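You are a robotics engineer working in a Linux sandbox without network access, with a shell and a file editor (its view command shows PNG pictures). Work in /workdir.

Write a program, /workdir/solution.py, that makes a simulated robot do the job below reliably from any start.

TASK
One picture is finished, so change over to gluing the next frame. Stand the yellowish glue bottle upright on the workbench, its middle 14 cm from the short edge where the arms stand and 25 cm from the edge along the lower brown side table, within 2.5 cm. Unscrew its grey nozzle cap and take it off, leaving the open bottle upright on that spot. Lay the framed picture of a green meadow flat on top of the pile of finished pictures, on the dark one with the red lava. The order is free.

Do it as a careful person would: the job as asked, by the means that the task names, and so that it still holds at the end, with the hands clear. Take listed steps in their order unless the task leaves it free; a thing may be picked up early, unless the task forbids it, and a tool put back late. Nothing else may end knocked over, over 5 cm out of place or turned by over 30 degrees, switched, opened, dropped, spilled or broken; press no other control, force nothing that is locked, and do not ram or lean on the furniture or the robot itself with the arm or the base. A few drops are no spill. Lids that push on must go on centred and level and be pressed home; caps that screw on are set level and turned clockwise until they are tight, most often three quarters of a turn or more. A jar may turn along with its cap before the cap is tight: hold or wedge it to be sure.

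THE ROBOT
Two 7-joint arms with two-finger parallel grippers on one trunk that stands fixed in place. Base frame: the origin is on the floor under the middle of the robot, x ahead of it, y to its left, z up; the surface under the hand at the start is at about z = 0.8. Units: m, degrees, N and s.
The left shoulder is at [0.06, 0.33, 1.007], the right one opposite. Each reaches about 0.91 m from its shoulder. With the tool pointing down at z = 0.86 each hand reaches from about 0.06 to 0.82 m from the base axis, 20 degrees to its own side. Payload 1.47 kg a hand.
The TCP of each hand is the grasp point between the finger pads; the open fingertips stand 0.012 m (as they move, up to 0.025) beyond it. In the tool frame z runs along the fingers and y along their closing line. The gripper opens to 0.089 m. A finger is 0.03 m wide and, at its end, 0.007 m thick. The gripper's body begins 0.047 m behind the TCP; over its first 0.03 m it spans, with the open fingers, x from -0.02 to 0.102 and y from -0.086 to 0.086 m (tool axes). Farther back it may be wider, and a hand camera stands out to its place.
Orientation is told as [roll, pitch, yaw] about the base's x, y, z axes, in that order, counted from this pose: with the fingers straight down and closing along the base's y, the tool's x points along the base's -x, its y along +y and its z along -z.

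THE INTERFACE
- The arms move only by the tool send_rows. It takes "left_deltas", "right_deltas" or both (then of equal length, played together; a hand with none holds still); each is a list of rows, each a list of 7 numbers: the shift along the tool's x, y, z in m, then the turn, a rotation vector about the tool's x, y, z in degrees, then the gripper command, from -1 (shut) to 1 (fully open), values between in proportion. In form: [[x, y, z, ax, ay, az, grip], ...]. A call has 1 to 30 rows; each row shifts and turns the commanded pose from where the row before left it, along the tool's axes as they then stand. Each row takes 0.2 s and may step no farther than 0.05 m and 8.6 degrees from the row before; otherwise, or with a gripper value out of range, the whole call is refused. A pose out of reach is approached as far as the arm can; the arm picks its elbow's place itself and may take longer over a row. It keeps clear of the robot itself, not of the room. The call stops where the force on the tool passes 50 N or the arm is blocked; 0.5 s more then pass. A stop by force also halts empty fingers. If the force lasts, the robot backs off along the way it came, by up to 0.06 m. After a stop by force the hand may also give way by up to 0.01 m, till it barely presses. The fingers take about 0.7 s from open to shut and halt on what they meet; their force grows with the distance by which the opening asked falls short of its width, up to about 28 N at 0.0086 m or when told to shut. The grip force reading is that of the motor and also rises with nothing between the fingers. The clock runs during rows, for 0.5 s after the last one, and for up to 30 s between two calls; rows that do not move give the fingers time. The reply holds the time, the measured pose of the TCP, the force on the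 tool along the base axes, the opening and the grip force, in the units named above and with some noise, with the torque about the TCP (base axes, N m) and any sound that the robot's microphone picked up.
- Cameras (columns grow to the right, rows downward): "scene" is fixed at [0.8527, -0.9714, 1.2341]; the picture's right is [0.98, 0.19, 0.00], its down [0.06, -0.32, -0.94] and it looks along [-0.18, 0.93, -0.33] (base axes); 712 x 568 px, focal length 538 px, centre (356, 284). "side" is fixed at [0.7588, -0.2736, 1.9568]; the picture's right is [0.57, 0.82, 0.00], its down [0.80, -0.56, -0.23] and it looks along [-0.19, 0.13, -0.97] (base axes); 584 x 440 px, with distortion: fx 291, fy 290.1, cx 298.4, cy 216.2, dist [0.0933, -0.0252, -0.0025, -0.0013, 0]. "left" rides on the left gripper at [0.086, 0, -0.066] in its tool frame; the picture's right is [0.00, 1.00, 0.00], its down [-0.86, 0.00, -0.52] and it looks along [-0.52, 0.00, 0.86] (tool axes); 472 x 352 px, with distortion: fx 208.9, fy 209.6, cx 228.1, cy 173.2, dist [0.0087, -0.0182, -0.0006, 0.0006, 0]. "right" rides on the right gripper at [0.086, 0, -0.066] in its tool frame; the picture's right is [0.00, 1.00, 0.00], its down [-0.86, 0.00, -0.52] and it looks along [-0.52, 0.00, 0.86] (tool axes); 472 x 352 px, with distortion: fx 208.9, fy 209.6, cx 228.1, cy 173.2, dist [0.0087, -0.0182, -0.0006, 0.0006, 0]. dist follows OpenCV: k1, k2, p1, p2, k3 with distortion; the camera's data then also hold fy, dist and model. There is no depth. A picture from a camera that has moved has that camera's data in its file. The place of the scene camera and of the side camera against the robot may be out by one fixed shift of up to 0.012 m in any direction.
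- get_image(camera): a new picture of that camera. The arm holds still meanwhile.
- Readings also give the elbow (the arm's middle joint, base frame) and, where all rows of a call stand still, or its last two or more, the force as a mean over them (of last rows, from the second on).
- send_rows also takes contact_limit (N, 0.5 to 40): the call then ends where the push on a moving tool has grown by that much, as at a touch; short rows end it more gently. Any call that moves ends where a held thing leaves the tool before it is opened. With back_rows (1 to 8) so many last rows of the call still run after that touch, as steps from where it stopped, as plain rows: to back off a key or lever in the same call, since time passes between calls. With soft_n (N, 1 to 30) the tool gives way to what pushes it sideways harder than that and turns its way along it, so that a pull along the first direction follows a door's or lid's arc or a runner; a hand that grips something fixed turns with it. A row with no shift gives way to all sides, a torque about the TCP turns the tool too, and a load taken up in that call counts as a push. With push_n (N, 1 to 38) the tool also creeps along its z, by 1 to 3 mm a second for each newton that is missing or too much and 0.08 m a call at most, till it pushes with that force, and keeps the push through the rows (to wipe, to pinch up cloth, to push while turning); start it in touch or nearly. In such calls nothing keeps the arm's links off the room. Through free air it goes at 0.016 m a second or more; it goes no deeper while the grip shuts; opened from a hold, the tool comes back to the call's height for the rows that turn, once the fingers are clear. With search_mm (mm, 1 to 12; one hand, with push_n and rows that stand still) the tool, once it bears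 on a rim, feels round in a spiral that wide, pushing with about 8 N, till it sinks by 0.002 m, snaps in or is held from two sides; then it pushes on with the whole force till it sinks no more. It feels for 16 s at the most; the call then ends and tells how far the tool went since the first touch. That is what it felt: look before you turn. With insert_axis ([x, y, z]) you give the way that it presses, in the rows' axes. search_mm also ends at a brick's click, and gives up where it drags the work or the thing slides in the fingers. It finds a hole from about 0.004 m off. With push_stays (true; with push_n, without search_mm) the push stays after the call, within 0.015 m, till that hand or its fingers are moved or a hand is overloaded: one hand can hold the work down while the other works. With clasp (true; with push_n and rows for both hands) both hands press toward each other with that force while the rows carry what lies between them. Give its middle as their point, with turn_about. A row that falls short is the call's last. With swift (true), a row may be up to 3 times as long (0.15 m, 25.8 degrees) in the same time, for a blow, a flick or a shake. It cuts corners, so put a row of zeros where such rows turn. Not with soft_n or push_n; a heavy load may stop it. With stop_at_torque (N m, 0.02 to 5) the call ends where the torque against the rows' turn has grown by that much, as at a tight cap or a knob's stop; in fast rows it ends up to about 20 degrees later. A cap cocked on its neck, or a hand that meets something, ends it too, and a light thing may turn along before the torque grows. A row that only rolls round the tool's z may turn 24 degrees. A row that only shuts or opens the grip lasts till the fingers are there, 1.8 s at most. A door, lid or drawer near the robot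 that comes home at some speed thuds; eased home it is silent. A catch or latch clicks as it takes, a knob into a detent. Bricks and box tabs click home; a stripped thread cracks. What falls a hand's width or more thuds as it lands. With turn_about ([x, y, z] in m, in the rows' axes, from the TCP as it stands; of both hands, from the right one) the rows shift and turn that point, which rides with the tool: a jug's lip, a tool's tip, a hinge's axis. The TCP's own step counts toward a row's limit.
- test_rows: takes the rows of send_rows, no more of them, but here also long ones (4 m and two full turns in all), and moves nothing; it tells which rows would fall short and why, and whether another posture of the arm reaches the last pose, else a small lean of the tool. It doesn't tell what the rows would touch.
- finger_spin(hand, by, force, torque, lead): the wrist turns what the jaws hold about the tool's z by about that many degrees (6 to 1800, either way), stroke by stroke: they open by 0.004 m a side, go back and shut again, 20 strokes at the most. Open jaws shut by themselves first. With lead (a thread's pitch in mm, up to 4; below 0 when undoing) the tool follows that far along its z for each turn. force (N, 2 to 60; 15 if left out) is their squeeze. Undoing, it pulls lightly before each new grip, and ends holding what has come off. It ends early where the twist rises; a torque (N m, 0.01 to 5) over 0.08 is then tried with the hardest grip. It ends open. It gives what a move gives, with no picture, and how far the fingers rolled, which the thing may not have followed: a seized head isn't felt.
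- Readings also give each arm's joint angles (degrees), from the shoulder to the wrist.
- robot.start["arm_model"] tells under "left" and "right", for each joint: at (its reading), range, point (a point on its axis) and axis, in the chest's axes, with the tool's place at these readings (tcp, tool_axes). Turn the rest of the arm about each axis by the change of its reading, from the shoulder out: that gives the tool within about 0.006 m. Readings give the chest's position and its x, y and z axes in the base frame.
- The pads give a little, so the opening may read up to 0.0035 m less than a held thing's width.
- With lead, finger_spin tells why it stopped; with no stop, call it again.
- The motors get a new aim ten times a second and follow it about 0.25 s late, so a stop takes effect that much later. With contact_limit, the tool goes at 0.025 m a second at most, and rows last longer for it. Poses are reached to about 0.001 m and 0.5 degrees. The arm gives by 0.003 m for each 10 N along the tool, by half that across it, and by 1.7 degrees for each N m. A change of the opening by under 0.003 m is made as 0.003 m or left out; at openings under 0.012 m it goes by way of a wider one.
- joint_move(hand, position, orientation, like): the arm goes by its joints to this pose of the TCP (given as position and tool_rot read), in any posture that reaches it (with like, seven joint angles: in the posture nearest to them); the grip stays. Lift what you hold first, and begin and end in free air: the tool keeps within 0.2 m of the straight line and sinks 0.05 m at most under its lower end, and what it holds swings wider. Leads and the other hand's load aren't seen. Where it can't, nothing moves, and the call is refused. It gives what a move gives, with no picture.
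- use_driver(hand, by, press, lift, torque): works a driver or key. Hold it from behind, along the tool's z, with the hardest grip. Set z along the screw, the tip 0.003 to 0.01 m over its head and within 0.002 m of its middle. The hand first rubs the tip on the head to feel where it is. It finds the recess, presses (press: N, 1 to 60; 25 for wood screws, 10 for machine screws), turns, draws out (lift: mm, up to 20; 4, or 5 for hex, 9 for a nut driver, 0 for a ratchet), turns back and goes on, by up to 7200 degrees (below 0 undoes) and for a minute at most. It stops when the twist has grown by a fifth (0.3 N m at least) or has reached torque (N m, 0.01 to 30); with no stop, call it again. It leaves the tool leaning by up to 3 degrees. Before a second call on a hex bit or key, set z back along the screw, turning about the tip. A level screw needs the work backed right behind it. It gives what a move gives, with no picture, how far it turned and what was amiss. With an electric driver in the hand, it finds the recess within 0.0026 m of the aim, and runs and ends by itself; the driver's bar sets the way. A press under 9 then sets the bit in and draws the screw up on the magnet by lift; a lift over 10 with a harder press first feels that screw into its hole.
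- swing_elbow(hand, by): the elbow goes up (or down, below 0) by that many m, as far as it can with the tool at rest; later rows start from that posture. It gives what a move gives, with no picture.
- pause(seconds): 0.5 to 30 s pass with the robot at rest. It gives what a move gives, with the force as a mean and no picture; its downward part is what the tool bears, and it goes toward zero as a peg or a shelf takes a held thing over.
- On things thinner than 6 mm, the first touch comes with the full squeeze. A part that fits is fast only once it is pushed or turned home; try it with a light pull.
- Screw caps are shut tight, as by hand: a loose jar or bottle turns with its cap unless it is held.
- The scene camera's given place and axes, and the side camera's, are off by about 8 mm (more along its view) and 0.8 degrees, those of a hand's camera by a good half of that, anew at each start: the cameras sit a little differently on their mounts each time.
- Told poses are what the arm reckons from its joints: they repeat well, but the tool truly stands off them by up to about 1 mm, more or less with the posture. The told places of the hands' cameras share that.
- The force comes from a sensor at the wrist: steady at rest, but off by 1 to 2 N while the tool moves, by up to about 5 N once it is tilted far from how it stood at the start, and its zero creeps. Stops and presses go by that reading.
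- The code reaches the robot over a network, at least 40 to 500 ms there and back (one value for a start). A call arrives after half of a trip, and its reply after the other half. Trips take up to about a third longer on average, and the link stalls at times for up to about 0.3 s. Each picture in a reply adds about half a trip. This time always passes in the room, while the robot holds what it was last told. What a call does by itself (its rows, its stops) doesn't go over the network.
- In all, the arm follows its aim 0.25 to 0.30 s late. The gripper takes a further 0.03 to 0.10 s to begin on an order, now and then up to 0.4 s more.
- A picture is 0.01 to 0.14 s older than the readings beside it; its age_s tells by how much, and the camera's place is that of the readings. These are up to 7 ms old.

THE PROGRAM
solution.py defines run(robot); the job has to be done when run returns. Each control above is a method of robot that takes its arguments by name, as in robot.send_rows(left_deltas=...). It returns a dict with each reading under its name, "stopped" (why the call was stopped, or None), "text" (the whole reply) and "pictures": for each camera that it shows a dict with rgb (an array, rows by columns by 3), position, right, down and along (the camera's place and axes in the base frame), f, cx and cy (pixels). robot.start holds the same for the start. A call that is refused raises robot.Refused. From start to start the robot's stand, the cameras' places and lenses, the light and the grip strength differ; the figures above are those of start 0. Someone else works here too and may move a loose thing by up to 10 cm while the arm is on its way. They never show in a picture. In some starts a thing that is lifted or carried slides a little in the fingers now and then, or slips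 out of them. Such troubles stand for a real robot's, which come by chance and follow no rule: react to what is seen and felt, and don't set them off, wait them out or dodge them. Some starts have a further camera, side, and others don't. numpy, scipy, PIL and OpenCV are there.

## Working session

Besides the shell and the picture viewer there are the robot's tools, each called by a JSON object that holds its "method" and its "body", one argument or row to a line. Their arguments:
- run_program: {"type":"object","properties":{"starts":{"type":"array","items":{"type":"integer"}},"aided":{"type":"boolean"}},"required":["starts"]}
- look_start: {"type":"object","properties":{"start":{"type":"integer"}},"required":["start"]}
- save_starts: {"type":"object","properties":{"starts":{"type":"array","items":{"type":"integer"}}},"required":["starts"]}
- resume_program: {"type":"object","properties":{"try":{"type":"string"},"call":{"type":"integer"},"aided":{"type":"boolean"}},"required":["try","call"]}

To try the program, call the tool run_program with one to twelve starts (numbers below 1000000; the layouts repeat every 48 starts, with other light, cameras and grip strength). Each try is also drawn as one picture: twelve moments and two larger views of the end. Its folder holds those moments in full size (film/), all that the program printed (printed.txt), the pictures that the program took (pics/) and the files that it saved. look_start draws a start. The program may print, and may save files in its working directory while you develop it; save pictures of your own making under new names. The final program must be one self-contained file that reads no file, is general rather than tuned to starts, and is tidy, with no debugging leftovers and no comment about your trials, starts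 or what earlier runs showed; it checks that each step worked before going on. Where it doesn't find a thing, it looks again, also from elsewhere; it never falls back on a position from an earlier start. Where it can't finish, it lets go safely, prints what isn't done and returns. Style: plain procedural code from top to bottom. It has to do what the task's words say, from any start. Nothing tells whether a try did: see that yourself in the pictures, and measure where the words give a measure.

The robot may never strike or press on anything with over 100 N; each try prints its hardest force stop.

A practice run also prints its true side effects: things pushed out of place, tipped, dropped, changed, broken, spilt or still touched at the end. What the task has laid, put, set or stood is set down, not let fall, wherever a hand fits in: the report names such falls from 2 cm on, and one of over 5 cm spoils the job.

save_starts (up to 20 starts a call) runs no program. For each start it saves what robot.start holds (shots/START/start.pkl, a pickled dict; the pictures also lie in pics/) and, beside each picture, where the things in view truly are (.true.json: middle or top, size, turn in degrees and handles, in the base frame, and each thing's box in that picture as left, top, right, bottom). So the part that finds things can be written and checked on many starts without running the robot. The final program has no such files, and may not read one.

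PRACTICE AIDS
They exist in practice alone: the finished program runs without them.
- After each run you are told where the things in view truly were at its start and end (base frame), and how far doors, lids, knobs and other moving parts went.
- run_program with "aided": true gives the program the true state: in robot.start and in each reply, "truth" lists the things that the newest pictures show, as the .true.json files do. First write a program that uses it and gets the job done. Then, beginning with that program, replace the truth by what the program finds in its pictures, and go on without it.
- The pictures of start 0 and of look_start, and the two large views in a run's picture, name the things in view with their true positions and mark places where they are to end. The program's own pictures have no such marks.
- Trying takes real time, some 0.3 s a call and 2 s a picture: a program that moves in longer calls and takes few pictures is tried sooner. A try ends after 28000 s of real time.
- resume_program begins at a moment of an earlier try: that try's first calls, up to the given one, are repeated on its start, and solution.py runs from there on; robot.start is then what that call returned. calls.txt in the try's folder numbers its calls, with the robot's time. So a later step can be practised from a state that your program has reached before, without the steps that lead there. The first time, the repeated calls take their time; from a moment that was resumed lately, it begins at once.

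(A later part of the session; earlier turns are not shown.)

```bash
    found = placed(climb(lambda c: sum(bottle_match(views, *placed(c))) - (c[2] / 0.05) ** 2,
                         np.repeat([0.004, 0.05], (3, 2))))
    return found if min(bottle_match(views, *found)) > 0.2 else None


def find_bottle(views):
    """The middle and the axis of the capped bottle, which may lie or stand on the bench."""
    fits = []
    for z, axes in ((RADIUS, along(np.arange(0, 360, 5.0))), (HALF_HEIGHT + 0.088, UP[None])):
        plane = grid(np.arange(0.12, 0.95, 0.002), np.arange(-0.5, 0.55, 0.002), BENCH + z)
        purple = np.mean([sample(view, "purple", plane) for view in views], 0)
        thin = cv2.GaussianBlur(purple, (0, 0), 1.5) - cv2.GaussianBlur(purple, (0, 0), 5)
        nozzles = plane[(thin == maximum_filter(thin, 3)) & (thin > 0.06)]
        fits.append(fit_bottle(views, nozzles[:, None] - 0.088 * axes, axes))
    return max(filter(None, fits), key=lambda fit: sum(bottle_match(views, *fit)), default=None)


def sight_held_bottle():
    """Look down from three sides with the right hand on the bottle that the left one holds."""
    position, axes = pose("left")
    travel("right", np.r_[position[:2], BENCH + 0.31], tool(CAP_HEADING + 180, 90))
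    views = [look("right")]
    for _ in range(2):
        roll("right", 90)
        views.append(look("right"))
    slides = np.arange(-0.03, 0.031, 0.005)
    middles = position + grid(slides, slides, 0.0)[..., [0, 2, 1]] @ axes.T
    leans = np.array([turned(angle * axes[:, 1]) @ UP for angle in range(-30, 31, 5)])
    return fit_bottle(views, middles[..., None, :], leans), views


# ------------------------------------------------------------------ the picture

def near_edge(picture, inward=0.0, up=0.0):
    """A point at the middle of a picture's near rail, measured from its upper outer edge."""
    top, axes = picture
    return top + axes @ [inward - HALF_DEPTH, 0, up]


def lift_meadow(meadow, volcano):
    """Slip the right hand's fingers over and under the near rail, shut them and lift."""
    axes = meadow[1]
    hold = near_edge(meadow, BITE, -THICK / 2)
    slanted = axes @ edge_tool(SKEW, 22)
    ready = hold - 0.055 * slanted[:, 2]
    if hold[2] < BENCH + 0.045:
        raise RuntimeError("the meadow picture lies too low to get a finger under it")
    go_to(LEFT_REST)
    travel("right", ready + 0.15 * UP, slanted, like=[50, 55, -10, 75, -110, 40, 45])
    for position in (ready, hold):
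        view = look("left")
        if has_moved(view, meadow, "green") or has_moved(view, volcano, "lava"):
            return False
        if move("right", position, slanted, width=0.05, contact_limit=4):
            return False
    move("right", hold + 0.012 * UP, axes @ edge_tool(SKEW, 16), width=0.036, step=0.004)
    move("right", hold + 0.025 * UP, axes @ edge_tool(SKEW, 9), width=0.0, step=0.003)
    height = max(hold[2] + 0.025, volcano[0][2] + THICK / 2 + 0.023)
    stopped = move("right", np.r_[hold[:2], height], edge_tool(heading_of(axes[:, 0]) + SKEW, 0),
                   step=0.005, turn=2)
    return not stopped and holds("right", THICK)


def lay_meadow(volcano):
    """Carry the held picture low over to the pile, lower it till it rests and let go."""
    goal = near_edge(volcano, BITE - OVERHANG, THICK / 2)
    level = edge_tool(heading_of(volcano[1][:, 0]) + SKEW, 0)
    stopped = move("right", np.r_[goal[:2], pose("right")[0][2]], level, step=0.015, turn=2)
    if stopped or not holds("right", THICK):
        return
    move("right", goal - 0.008 * UP, step=0.002, contact_limit=2)
    if pose("right")[0][2] < goal[2] + 0.015:
        move("right", goal, width=0.036)
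        shift_by("right", -0.03 * level[:, 2], step=0.01)


def push_meadow(meadow, volcano):
    """Push the overhanging picture home with both fingertips."""
    start, end = (tool(heading_of(picture[1][:, 0]), 45) for picture in (meadow, volcano))
    behind = near_edge(meadow, -0.045, -0.013)
    travel("right", behind + 0.12 * UP, start, like=[20, 35, -15, 100, 0, -15, 10])
    if not (move("right", behind + 0.04 * UP, width=OPEN) or move("right", behind, contact_limit=5)):
        move("right", near_edge(meadow, -0.02, -0.013), step=0.005)
        move("right", near_edge(volcano, -0.019, THICK - 0.013), end, step=0.005, contact_limit=15)


def offset_on_pile(meadow, volcano):
    """How far the meadow lies beyond and beside the volcano's middle; None if it isn't on it."""
    beyond, beside, above = (meadow[0] - volcano[0]) @ volcano[1]
    askew = wrap(heading_of(meadow[1][:, 0]) - heading_of(volcano[1][:, 0]), 180)
    flat = abs(above - THICK) < 0.01 and tilt_of(meadow[1][:, 2]) < 4 and abs(askew) < 12
    return (beyond, beside) if flat else None


def stack_meadow(views):
    """Lay the meadow on the volcano, and look after each step at what is left to do."""
    volcano = None
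    for _ in range(7):
        meadow = locate_picture("green", views)
        if volcano is None or np.linalg.norm(meadow[0] - volcano[0]) > 0.33:
            volcano = locate_picture("lava", views)
        offset = offset_on_pile(meadow, volcano)
        if offset and offset[0] > -0.012 and np.hypot(*offset) < 0.03:
            return
        if offset and abs(offset[1]) < 0.012 - 0.2 * offset[0]:
            push_meadow(meadow, volcano)
        elif lift_meadow(meadow, volcano):
            lay_meadow(volcano)
        withdraw("right")
        views = look_from(RIGHT_FAR, LEFT_REST, LEFT_FAR, LEFT_ACROSS)
    raise RuntimeError("the meadow picture doesn't come to lie on the volcano picture")


# ------------------------------------------------------------------ the bottle

def grasp_lying(hand, middle, axis):
    """Take the lying bottle from above, after a close look, with the camera toward its cap."""
    axes = tool(heading_of(axis), 90 + HOLD_PITCH)
    travel(hand, middle + axes @ [0.03, 0, -0.19], axes)
    views = [look(hand)]
    move(hand, middle + axes @ [0.02, 0, -0.1], width=OPEN)
    views.append(look(hand))
    found = find_bottle(views)
    if not found or np.linalg.norm(found[0] - middle) > 0.03 or min(bottle_match(views[1:], *found)) < 0.2:
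        return False
    middle, axis = found
    rise = 90 - tilt_of(axis)
    axes = tool(heading_of(axis), 90 + HOLD_PITCH - (rise if abs(rise) > 6 else 0))
    hold = middle + 0.005 * axis
    hold[2] = BENCH + RADIUS + 0.004 if hold[2] < BENCH + RADIUS + 0.008 else hold[2]
    if move(hand, hold - 0.06 * axes[:, 2], axes) or move(hand, hold, step=0.01, contact_limit=5):
        return False
    grip(hand, 0)
    return holds(hand, 2 * RADIUS)


def grasp_standing(middle):
    """Close the left hand round the middle of the standing bottle."""
    axes = tool(HOLD_HEADING, HOLD_PITCH)
    hold = np.r_[middle[:2], BENCH + HALF_HEIGHT] - 0.006 * along(HOLD_HEADING)
    if np.linalg.norm(pose("left")[0] - hold) > 0.04:
        travel("left", hold - 0.09 * axes[:, 2] + 0.2 * UP, axes, like=[83, 30, -20, 119, -123, 52, 159])
        move("left", hold - 0.09 * axes[:, 2] + 0.02 * UP)
    if move("left", hold, axes, step=0.01, contact_limit=5):
        return False
    grip("left", 0)
    return holds("left", 2 * RADIUS)


def carry(hand, spot):
    """Carry the held bottle low to over the spot, and turn the hand to its holding heading."""
    position, axes = pose(hand)
    start = position + 0.04 * UP
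    end = spot + (0.08 if axes[2, 2] < -0.5 else 0.1) * UP
    swing = wrap(HOLD_HEADING - heading_of(axes[:, 1]) - 90)
    wrist = read(hand, "joint angles")[6] * (1 if hand == "left" else -1)
    swing = min(swing + np.array([-360, 0, 360]), key=lambda angle: abs(wrist + angle))
    for part in (0, 1) if abs(swing) < 120 else (0, 0.5, 1):
        if move(hand, start + part * (end - start), turned(part * swing * UP) @ axes):
            return False
    return holds(hand, 2 * RADIUS)


def set_upright(spot):
    """Turn the held bottle upright, see how it sits in the hand, and stand it on the spot."""
    for pitch in (55, HOLD_PITCH) if pose("left")[1][2, 2] < -0.5 else ():
        if move("left", spot + 0.09 * UP, tool(HOLD_HEADING, pitch), turn=4):
            return False
    position, axes = pose("left")
    middle, axis = sight_held_bottle()[0] or (position, UP)
    if not holds("left", 2 * RADIUS):
        return False
    lean = np.cross(axis, UP) @ along(HOLD_HEADING + 90)
    righted = turned(np.clip(np.degrees(lean) if abs(lean) > 0.08 else 0, -7, 35) * along(HOLD_HEADING + 90))
    standing = spot + HALF_HEIGHT * UP + righted @ (position - middle)
    if move("left", standing + 0.01 * UP, righted @ axes, step=0.01):
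        return False
    if not move("left", standing - 0.02 * UP, step=0.002, contact_limit=3):
        return False
    grip("left", OPEN)
    return True


def stand_bottle(spot):
    """Stand the bottle on the spot and keep hold of it. Gives its middle and views from above."""
    for _ in range(7):
        rest_hands()
        middle, axis = search("the glue bottle", find_bottle, (), (RIGHT_REST, LEFT_NEAR),
                              (RIGHT_NEAR, LEFT_REST), (LEFT_FAR, RIGHT_ACROSS))
        go_to(RIGHT_REST)
        if tilt_of(axis) < 45:
            held = grasp_standing(middle)
        elif np.linalg.norm(middle[:2] - [0.06, 0.33]) < 0.68:
            held = grasp_lying("left", middle, axis)
        else:
            go_to(LEFT_REST)
            if grasp_lying("right", middle, axis):
                carry("right", spot + [-0.02, 0.03, 0])
            continue
        if held and carry("left", spot) and set_upright(spot) and grasp_standing(spot):
            found, views = sight_held_bottle()
            if found and tilt_of(found[1]) < 10 and np.linalg.norm((found[0] - spot)[:2]) < 0.012:
                return found[0] + 0.09 * (found[1] - UP), views
    raise RuntimeError("the bottle doesn't come to stand on its spot")


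# ------------------------------------------------------------------ the cap

def free_place(views, middle):
    """A bare place on the bench beside the bottle, away from the hand that holds it."""
    disc = np.vstack([radius * along(np.arange(0, 360, 15.0)) for radius in (0.01, 0.03, 0.05)])
    places = np.r_[middle[:2], BENCH] + 0.13 * along(HOLD_HEADING + np.array([15.0, -10, 40, -35]))
    bare = [np.max([sample(view, "bench", place + disc) for view in views], 0).mean() for place in places]
    return places[np.argmax(np.minimum(bare, 0.95))]


def seat_on_cap(middle, wrist):
    """Unwind the open right hand and lower it round the cap, till its palm touches the nozzle."""
    touch = np.r_[middle[:2], BENCH + NOZZLE_TIP - PALM]
    roll("right", wrist - read("right", "joint angles")[6])
    move("right", np.r_[middle[:2], min(pose("right")[0][2], touch[2] + 0.04)],
         tool(CAP_HEADING, 90), width=0.055)
    touched = move("right", touch - 0.008 * UP, step=0.003, contact_limit=2)
    if not touched or pose("right")[0][2] > touch[2] + 0.012:
        raise RuntimeError("the cap isn't where it was seen")
    shift_by("right", 0.002 * UP)


def loosen_cap(middle, wrist):
    """Break the cap loose with brisk strokes; where the fingers slip, bear down on it as well."""
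    for press in (0, 0.010, 0.013, 0.015, 0.015, 0.015, 0.015, 0.015):
        seat_on_cap(middle, wrist)
        send("right", [[0, 0, press / 3, 0, 0, 0]] * 3)
        grip("right", 0)
        if not holds("right", COLLAR):
            raise RuntimeError("the fingers don't meet the cap's collar")
        before = read("right", "moment")[2]
        stopped = send("right", [[0, 0, -0.0002, 0, 0, -24]] * 6 + [[0, 0, 0, 0, 0, -3]] * 4)
        loose = not stopped and abs(read("right", "moment")[2] - before) < 0.15
        grip("right", 0.055)
        send("right", [[0, 0, -press - 0.003, 0, 0, 0]])
        if loose:
            return
    raise RuntimeError("the cap doesn't come loose")


def unscrew_cap(middle):
    """Spin the cap off its thread and lift it clear of the neck."""
    wrist = read("right", "joint angles")[6]
    loosen_cap(middle, wrist)
    for _ in range(5):
        seat_on_cap(middle, wrist)
        stopped = act("finger_spin", hand="right", by=-600, force=22, lead=-3, torque=1.0)
        if stopped and "come off" in stopped:
            grip("right", 0)
            resisted = shift_by("right", 0.03 * UP, step=0.005, contact_limit=5)
            if not (resisted and holds("right", COLLAR)):
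                roll("right", wrist - 90 - read("right", "joint angles")[6])
                return
        grip("right", 0.055)
        shift_by("right", 0.003 * UP)
    raise RuntimeError("the cap doesn't come off its thread")


def put_cap_down(place):
    """Stand the held cap on the bench."""
    height = pose("right")[0][2]
    stopped = (move("right", place + (height - BENCH) * UP, tool(CAP_HEADING + 90, 90))
               or move("right", place + 0.05 * UP))
    if not stopped and holds("right", COLLAR):
        move("right", place + 0.02 * UP, step=0.002, contact_limit=2)
        grip("right", 0.05)
    withdraw("right")


def check_open_bottle(spot):
    """Make sure by two views that the bottle stands on the spot without its cap."""
    views = look_from(RIGHT_REST, LEFT_NEAR)
    offsets = np.arange(-0.06, 0.061, 0.002)
    middles = spot + grid(offsets, offsets, HALF_HEIGHT).reshape(-1, 3)
    glue, cap = bottle_match(views, middles, np.broadcast_to(UP, middles.shape))
    best = np.argmax(glue)
    if glue[best] < 0.3 or np.linalg.norm((middles[best] - spot)[:2]) > 0.025:
        raise RuntimeError("the bottle isn't seen standing on its spot")
    if cap[best] > 0.25:
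        raise RuntimeError("the cap is still on the bottle")


def open_bottle(views):
    """Stand the bottle on its spot, take its cap off and leave it there."""
    spot = search("the bench's corner", find_spot, views[:1], (RIGHT_NEAR,), (RIGHT_REST, LEFT_NEAR))
    middle, views = stand_bottle(spot)
    unscrew_cap(middle)
    put_cap_down(free_place(views, middle))
    grip("left", OPEN)
    rest_hands()
    check_open_bottle(spot)


# ------------------------------------------------------------------ the job

def attempt(robot, what, step, *arguments):
    try:
        step(*arguments)
    except (RuntimeError, robot.Refused) as trouble:
        print(f"Not done: {what} ({trouble})")
        return False
    return True


def run(robot):
    state.update(robot=robot, reading=robot.start, width={"left": OPEN, "right": OPEN})
    views = survey()
    done = []
    for what, step in (("laying the meadow picture on the pile", stack_meadow),
                       ("standing the bottle on its spot and opening it", open_bottle)):
        done.append(attempt(robot, what, step, views))
        done.append(attempt(robot, "drawing the hands clear", rest_hands))
    if all(done):
        print("Done: the meadow picture lies on the pile and the open bottle stands on its spot.")
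E
cat > wrap.py <<'E'


# ======== development logging only
import pickle as _pk, time as _tm, sys as _sys
np.set_printoptions(precision=4, suppress=True, linewidth=250)
_log = open("log.txt", "w")
_T = {}
def _p(*a): print(*a, file=_log, flush=True)
def _truth(r):
    for t in r.get("truth", []):
        if "centre" in t and "yaw" in t:
            k = (t["centre"], t["yaw"], t.get("tilt"))
            if t["name"] in _T and k != _T[t["name"]] or t["name"] not in _T and t["name"] in ("glue bottle", "nozzle cap", "framed meadow picture", "framed volcano picture"): _p("        >", t["name"], k)
            _T[t["name"]] = k
_shots = []
class _Proxy:
    def __init__(s, r): s.r = r; s.start = r.start; s.Refused = r.Refused; s.n = 0; _truth(r.start)
    def __getattr__(s, name):
        def call(**kw):
            who = [f.f_code.co_name for f in (_sys._getframe(i) for i in range(1, 6)) if f.f_code.co_name not in ("act", "send", "move", "shift_by", "snapshot", "look", "travel", "grip", "go_to", "roll")][0]
            try: r = getattr(s.r, name)(**kw)
            except s.Refused as e: _p("REFUSED", name, who, kw, e); raise
            s.n += 1
            if name == "get_image":
                _truth(r); _shots.append((s.n, who, kw["camera"], r["pictures"][kw["camera"]], dict(_T))); _p(s.n, who, "image", kw["camera"], "#%d" % (len(_shots) - 1))
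            else:
                h = kw.get("hand") or ("left" if "left_deltas" in kw else "right")
                _p(s.n, who, name[:5], h[0], "t%.0f" % r["clock"], r[h + "_position"], r[h + "_tool_rot"], "F", r[h + "_force"], "M", r[h + "_moment"], "o", r[h + "_opening"], r[h + "_grasp_force"], "q", [round(q) for q in r[h + "_joint angles"]], ("STOP " + r["stopped"][:70]) if r["stopped"] else "", " ".join(l for l in r["text"].split("\n") if l.startswith(("fingers rolled", "sound", "heard"))))
                _truth(r)
            return r
        return call
def _watch(name, show):
    f = globals()[name]
    def g(*a, **k):
        t = _tm.time(); r = f(*a, **k); _p("    =", name, show(r, *a), "%.1fs" % (_tm.time() - t)); return r
    globals()[name] = g
_watch("find_picture", lambda r, v, c: (c, r and (r[0] - 0.011 * UP, round(heading_of(r[1][:, 0]) - 90, 1), round(tilt_of(r[1][:, 2]), 1), np.array([rail_contrast([w], *r) for w in v]).round(2))))
_watch("has_moved", lambda r, v, p, c: (c, r, round(rail_contrast([v], *p), 2)))
_watch("fit_bottle", lambda r, v, *a: r and (r[0], round(heading_of(r[1])), round(tilt_of(r[1]), 1), np.array([bottle_match([w], *r) for w in v]).round(2).tolist()))
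_watch("find_spot", lambda r, v: r)
_watch("free_place", lambda r, *a: r)
_watch("calibrate", lambda r, v: [np.r_[m[:3] * 1000, m[3:]].round(1).tolist() for m in state["mount"].values()])
_run = run
def run(robot):
    try: _run(_Proxy(robot))
    finally: _pk.dump(dict(shots=_shots, start=robot.start, mount=state.get("mount"), white=state.get("white")), open("shots.pkl", "wb"))
E
cd ..; cat dev/main.py dev/wrap.py > solution.py; python3 -c "import solution"; rm -f log.txt; awk 'length>110' dev/main.py | wc -l
```

```text
0
```

{"method": "run_program", "body": {
  "starts": [4,0],
  "aided": true
}}

```text
start 4: the program ran to its end; ended at 434 s after 222 calls; force stops 0; side effects: none; picture: runs/019_start4/film.png
truly, at the start (base frame, m): glue bottle middle [0.375, 0.146, 0.834], turned -26.0 degrees; workbench front top [0.39, -0.03, 0.8], turned -90.0 degrees; framed meadow picture middle [0.68, 0.19, 0.877], turned -90.0 degrees; framed volcano picture middle [0.828, -0.202, 0.877], turned -86.0 degrees; nozzle cap middle [0.415, 0.229, 0.834], turned -26.0 degrees; empty picture frame middle [0.338, 0.144, 0.811], turned -92.0 degrees; staple gun middle [0.376, -0.366, 0.811], turned -73.0 degrees; staple gun lever middle [0.332, -0.368, 0.811], turned to -0.0 degrees (shut 0.0, open 26.0); pine test block middle [0.68, 0.19, 0.817], turned -90.0 degrees; staple magazine middle [0.412, -0.386, 0.811], slid to 0.0003 (shut 0.0, open 0.09); board offcut middle [0.443, -0.383, 0.801], turned -90.0 degrees; magazine catch middle [0.406, -0.429, 0.811], turned to -0.0 degrees (shut 0.0, open 28.0)
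truly, at the end (base frame, m): glue bottle middle [0.341, -0.168, 0.866], turned 158.0 degrees; workbench front top [0.39, -0.03, 0.8], turned -90.0 degrees; framed meadow picture middle [0.828, -0.201, 0.899], turned -86.0 degrees; framed volcano picture middle [0.828, -0.202, 0.877], turned -86.0 degrees; magazine catch middle [0.406, -0.429, 0.811], turned to -0.0 degrees (shut 0.0, open 28.0); packing tape roll middle [0.361, -0.538, 0.799], turned -90.0 degrees; staple magazine middle [0.412, -0.386, 0.811], slid to 0.0003 (shut 0.0, open 0.09); staple gun lever middle [0.332, -0.368, 0.811], turned to -0.0 degrees (shut 0.0, open 26.0); staple gun middle [0.376, -0.366, 0.811], turned -73.0 degrees; board offcut middle [0.443, -0.383, 0.801], turned -90.0 degrees; nozzle cap middle [0.341, -0.168, 0.957], turned 158.0 degrees; board offcut middle [0.369, -0.493, 0.776], turned -90.0 degrees; moulding chip middle [0.408, -0.525, 0.777], turned -90.0 degrees; staple box middle [0.513, -0.518, 0.789], turned 179.0 degrees
truly, parts that move: staple gun lever turns from 0 (shut) to 26 (open) degrees: -0 at the start, -0 to -0 on the way, -0 at the end; staple magazine slides from 0 (shut) to 90 (open) mm: 0.3 at the start, 0.3 to 0.3 on the way, 0.3 at the end; magazine catch turns from 0 (shut) to 28 (open) degrees: -0 at the start, -0 to -0 on the way, -0 at the end
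Not done: standing the bottle on its spot and opening it (the bottle doesn't come to stand on its spot)

start 0: the program ran to its end; ended at 261 s after 131 calls; force stops 0; side effects: none; picture: runs/019_start0/film.png
truly, at the start (base frame, m): glue bottle middle [0.475, 0.146, 0.834], turned -26.0 degrees; workbench front top [0.49, -0.03, 0.8], turned -90.0 degrees; framed meadow picture middle [0.78, 0.19, 0.877], turned -90.0 degrees; framed volcano picture middle [0.928, -0.202, 0.877], turned -86.0 degrees; nozzle cap middle [0.515, 0.229, 0.834], turned -26.0 degrees; empty picture frame middle [0.438, 0.144, 0.811], turned -92.0 degrees; staple gun middle [0.476, -0.366, 0.811], turned -73.0 degrees; staple gun lever middle [0.432, -0.368, 0.811], turned to -0.0 degrees (shut 0.0, open 26.0)
truly, at the end (base frame, m): glue bottle middle [0.446, -0.171, 0.866], turned 167.0 degrees; workbench front top [0.49, -0.03, 0.8], turned -90.0 degrees; framed meadow picture middle [0.929, -0.201, 0.899], turned -86.0 degrees; framed volcano picture middle [0.928, -0.202, 0.877], turned -86.0 degrees; packing tape roll middle [0.461, -0.538, 0.799], turned -90.0 degrees; staple gun lever middle [0.432, -0.368, 0.811], turned to -0.0 degrees (shut 0.0, open 26.0); magazine catch middle [0.506, -0.429, 0.811], turned to -0.0 degrees (shut 0.0, open 28.0); staple magazine middle [0.512, -0.386, 0.811], slid to 0.0003 (shut 0.0, open 0.09); staple gun middle [0.476, -0.366, 0.811], turned -73.0 degrees; board offcut middle [0.469, -0.493, 0.776], turned -90.0 degrees; moulding chip middle [0.508, -0.525, 0.777], turned -90.0 degrees; board offcut middle [0.543, -0.383, 0.801], turned -90.0 degrees
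truly, parts that move: staple gun lever turns from 0 (shut) to 26 (open) degrees: -0 at the start, -0 to -0 on the way, -0 at the end; staple magazine slides from 0 (shut) to 90 (open) mm: 0.3 at the start, 0.3 to 0.3 on the way, 0.3 at the end; magazine catch turns from 0 (shut) to 28 (open) degrees: -0 at the start, -0 to -0 on the way, -0 at the end
Done: the meadow picture lies on the pile and the open bottle stands on its spot.
```

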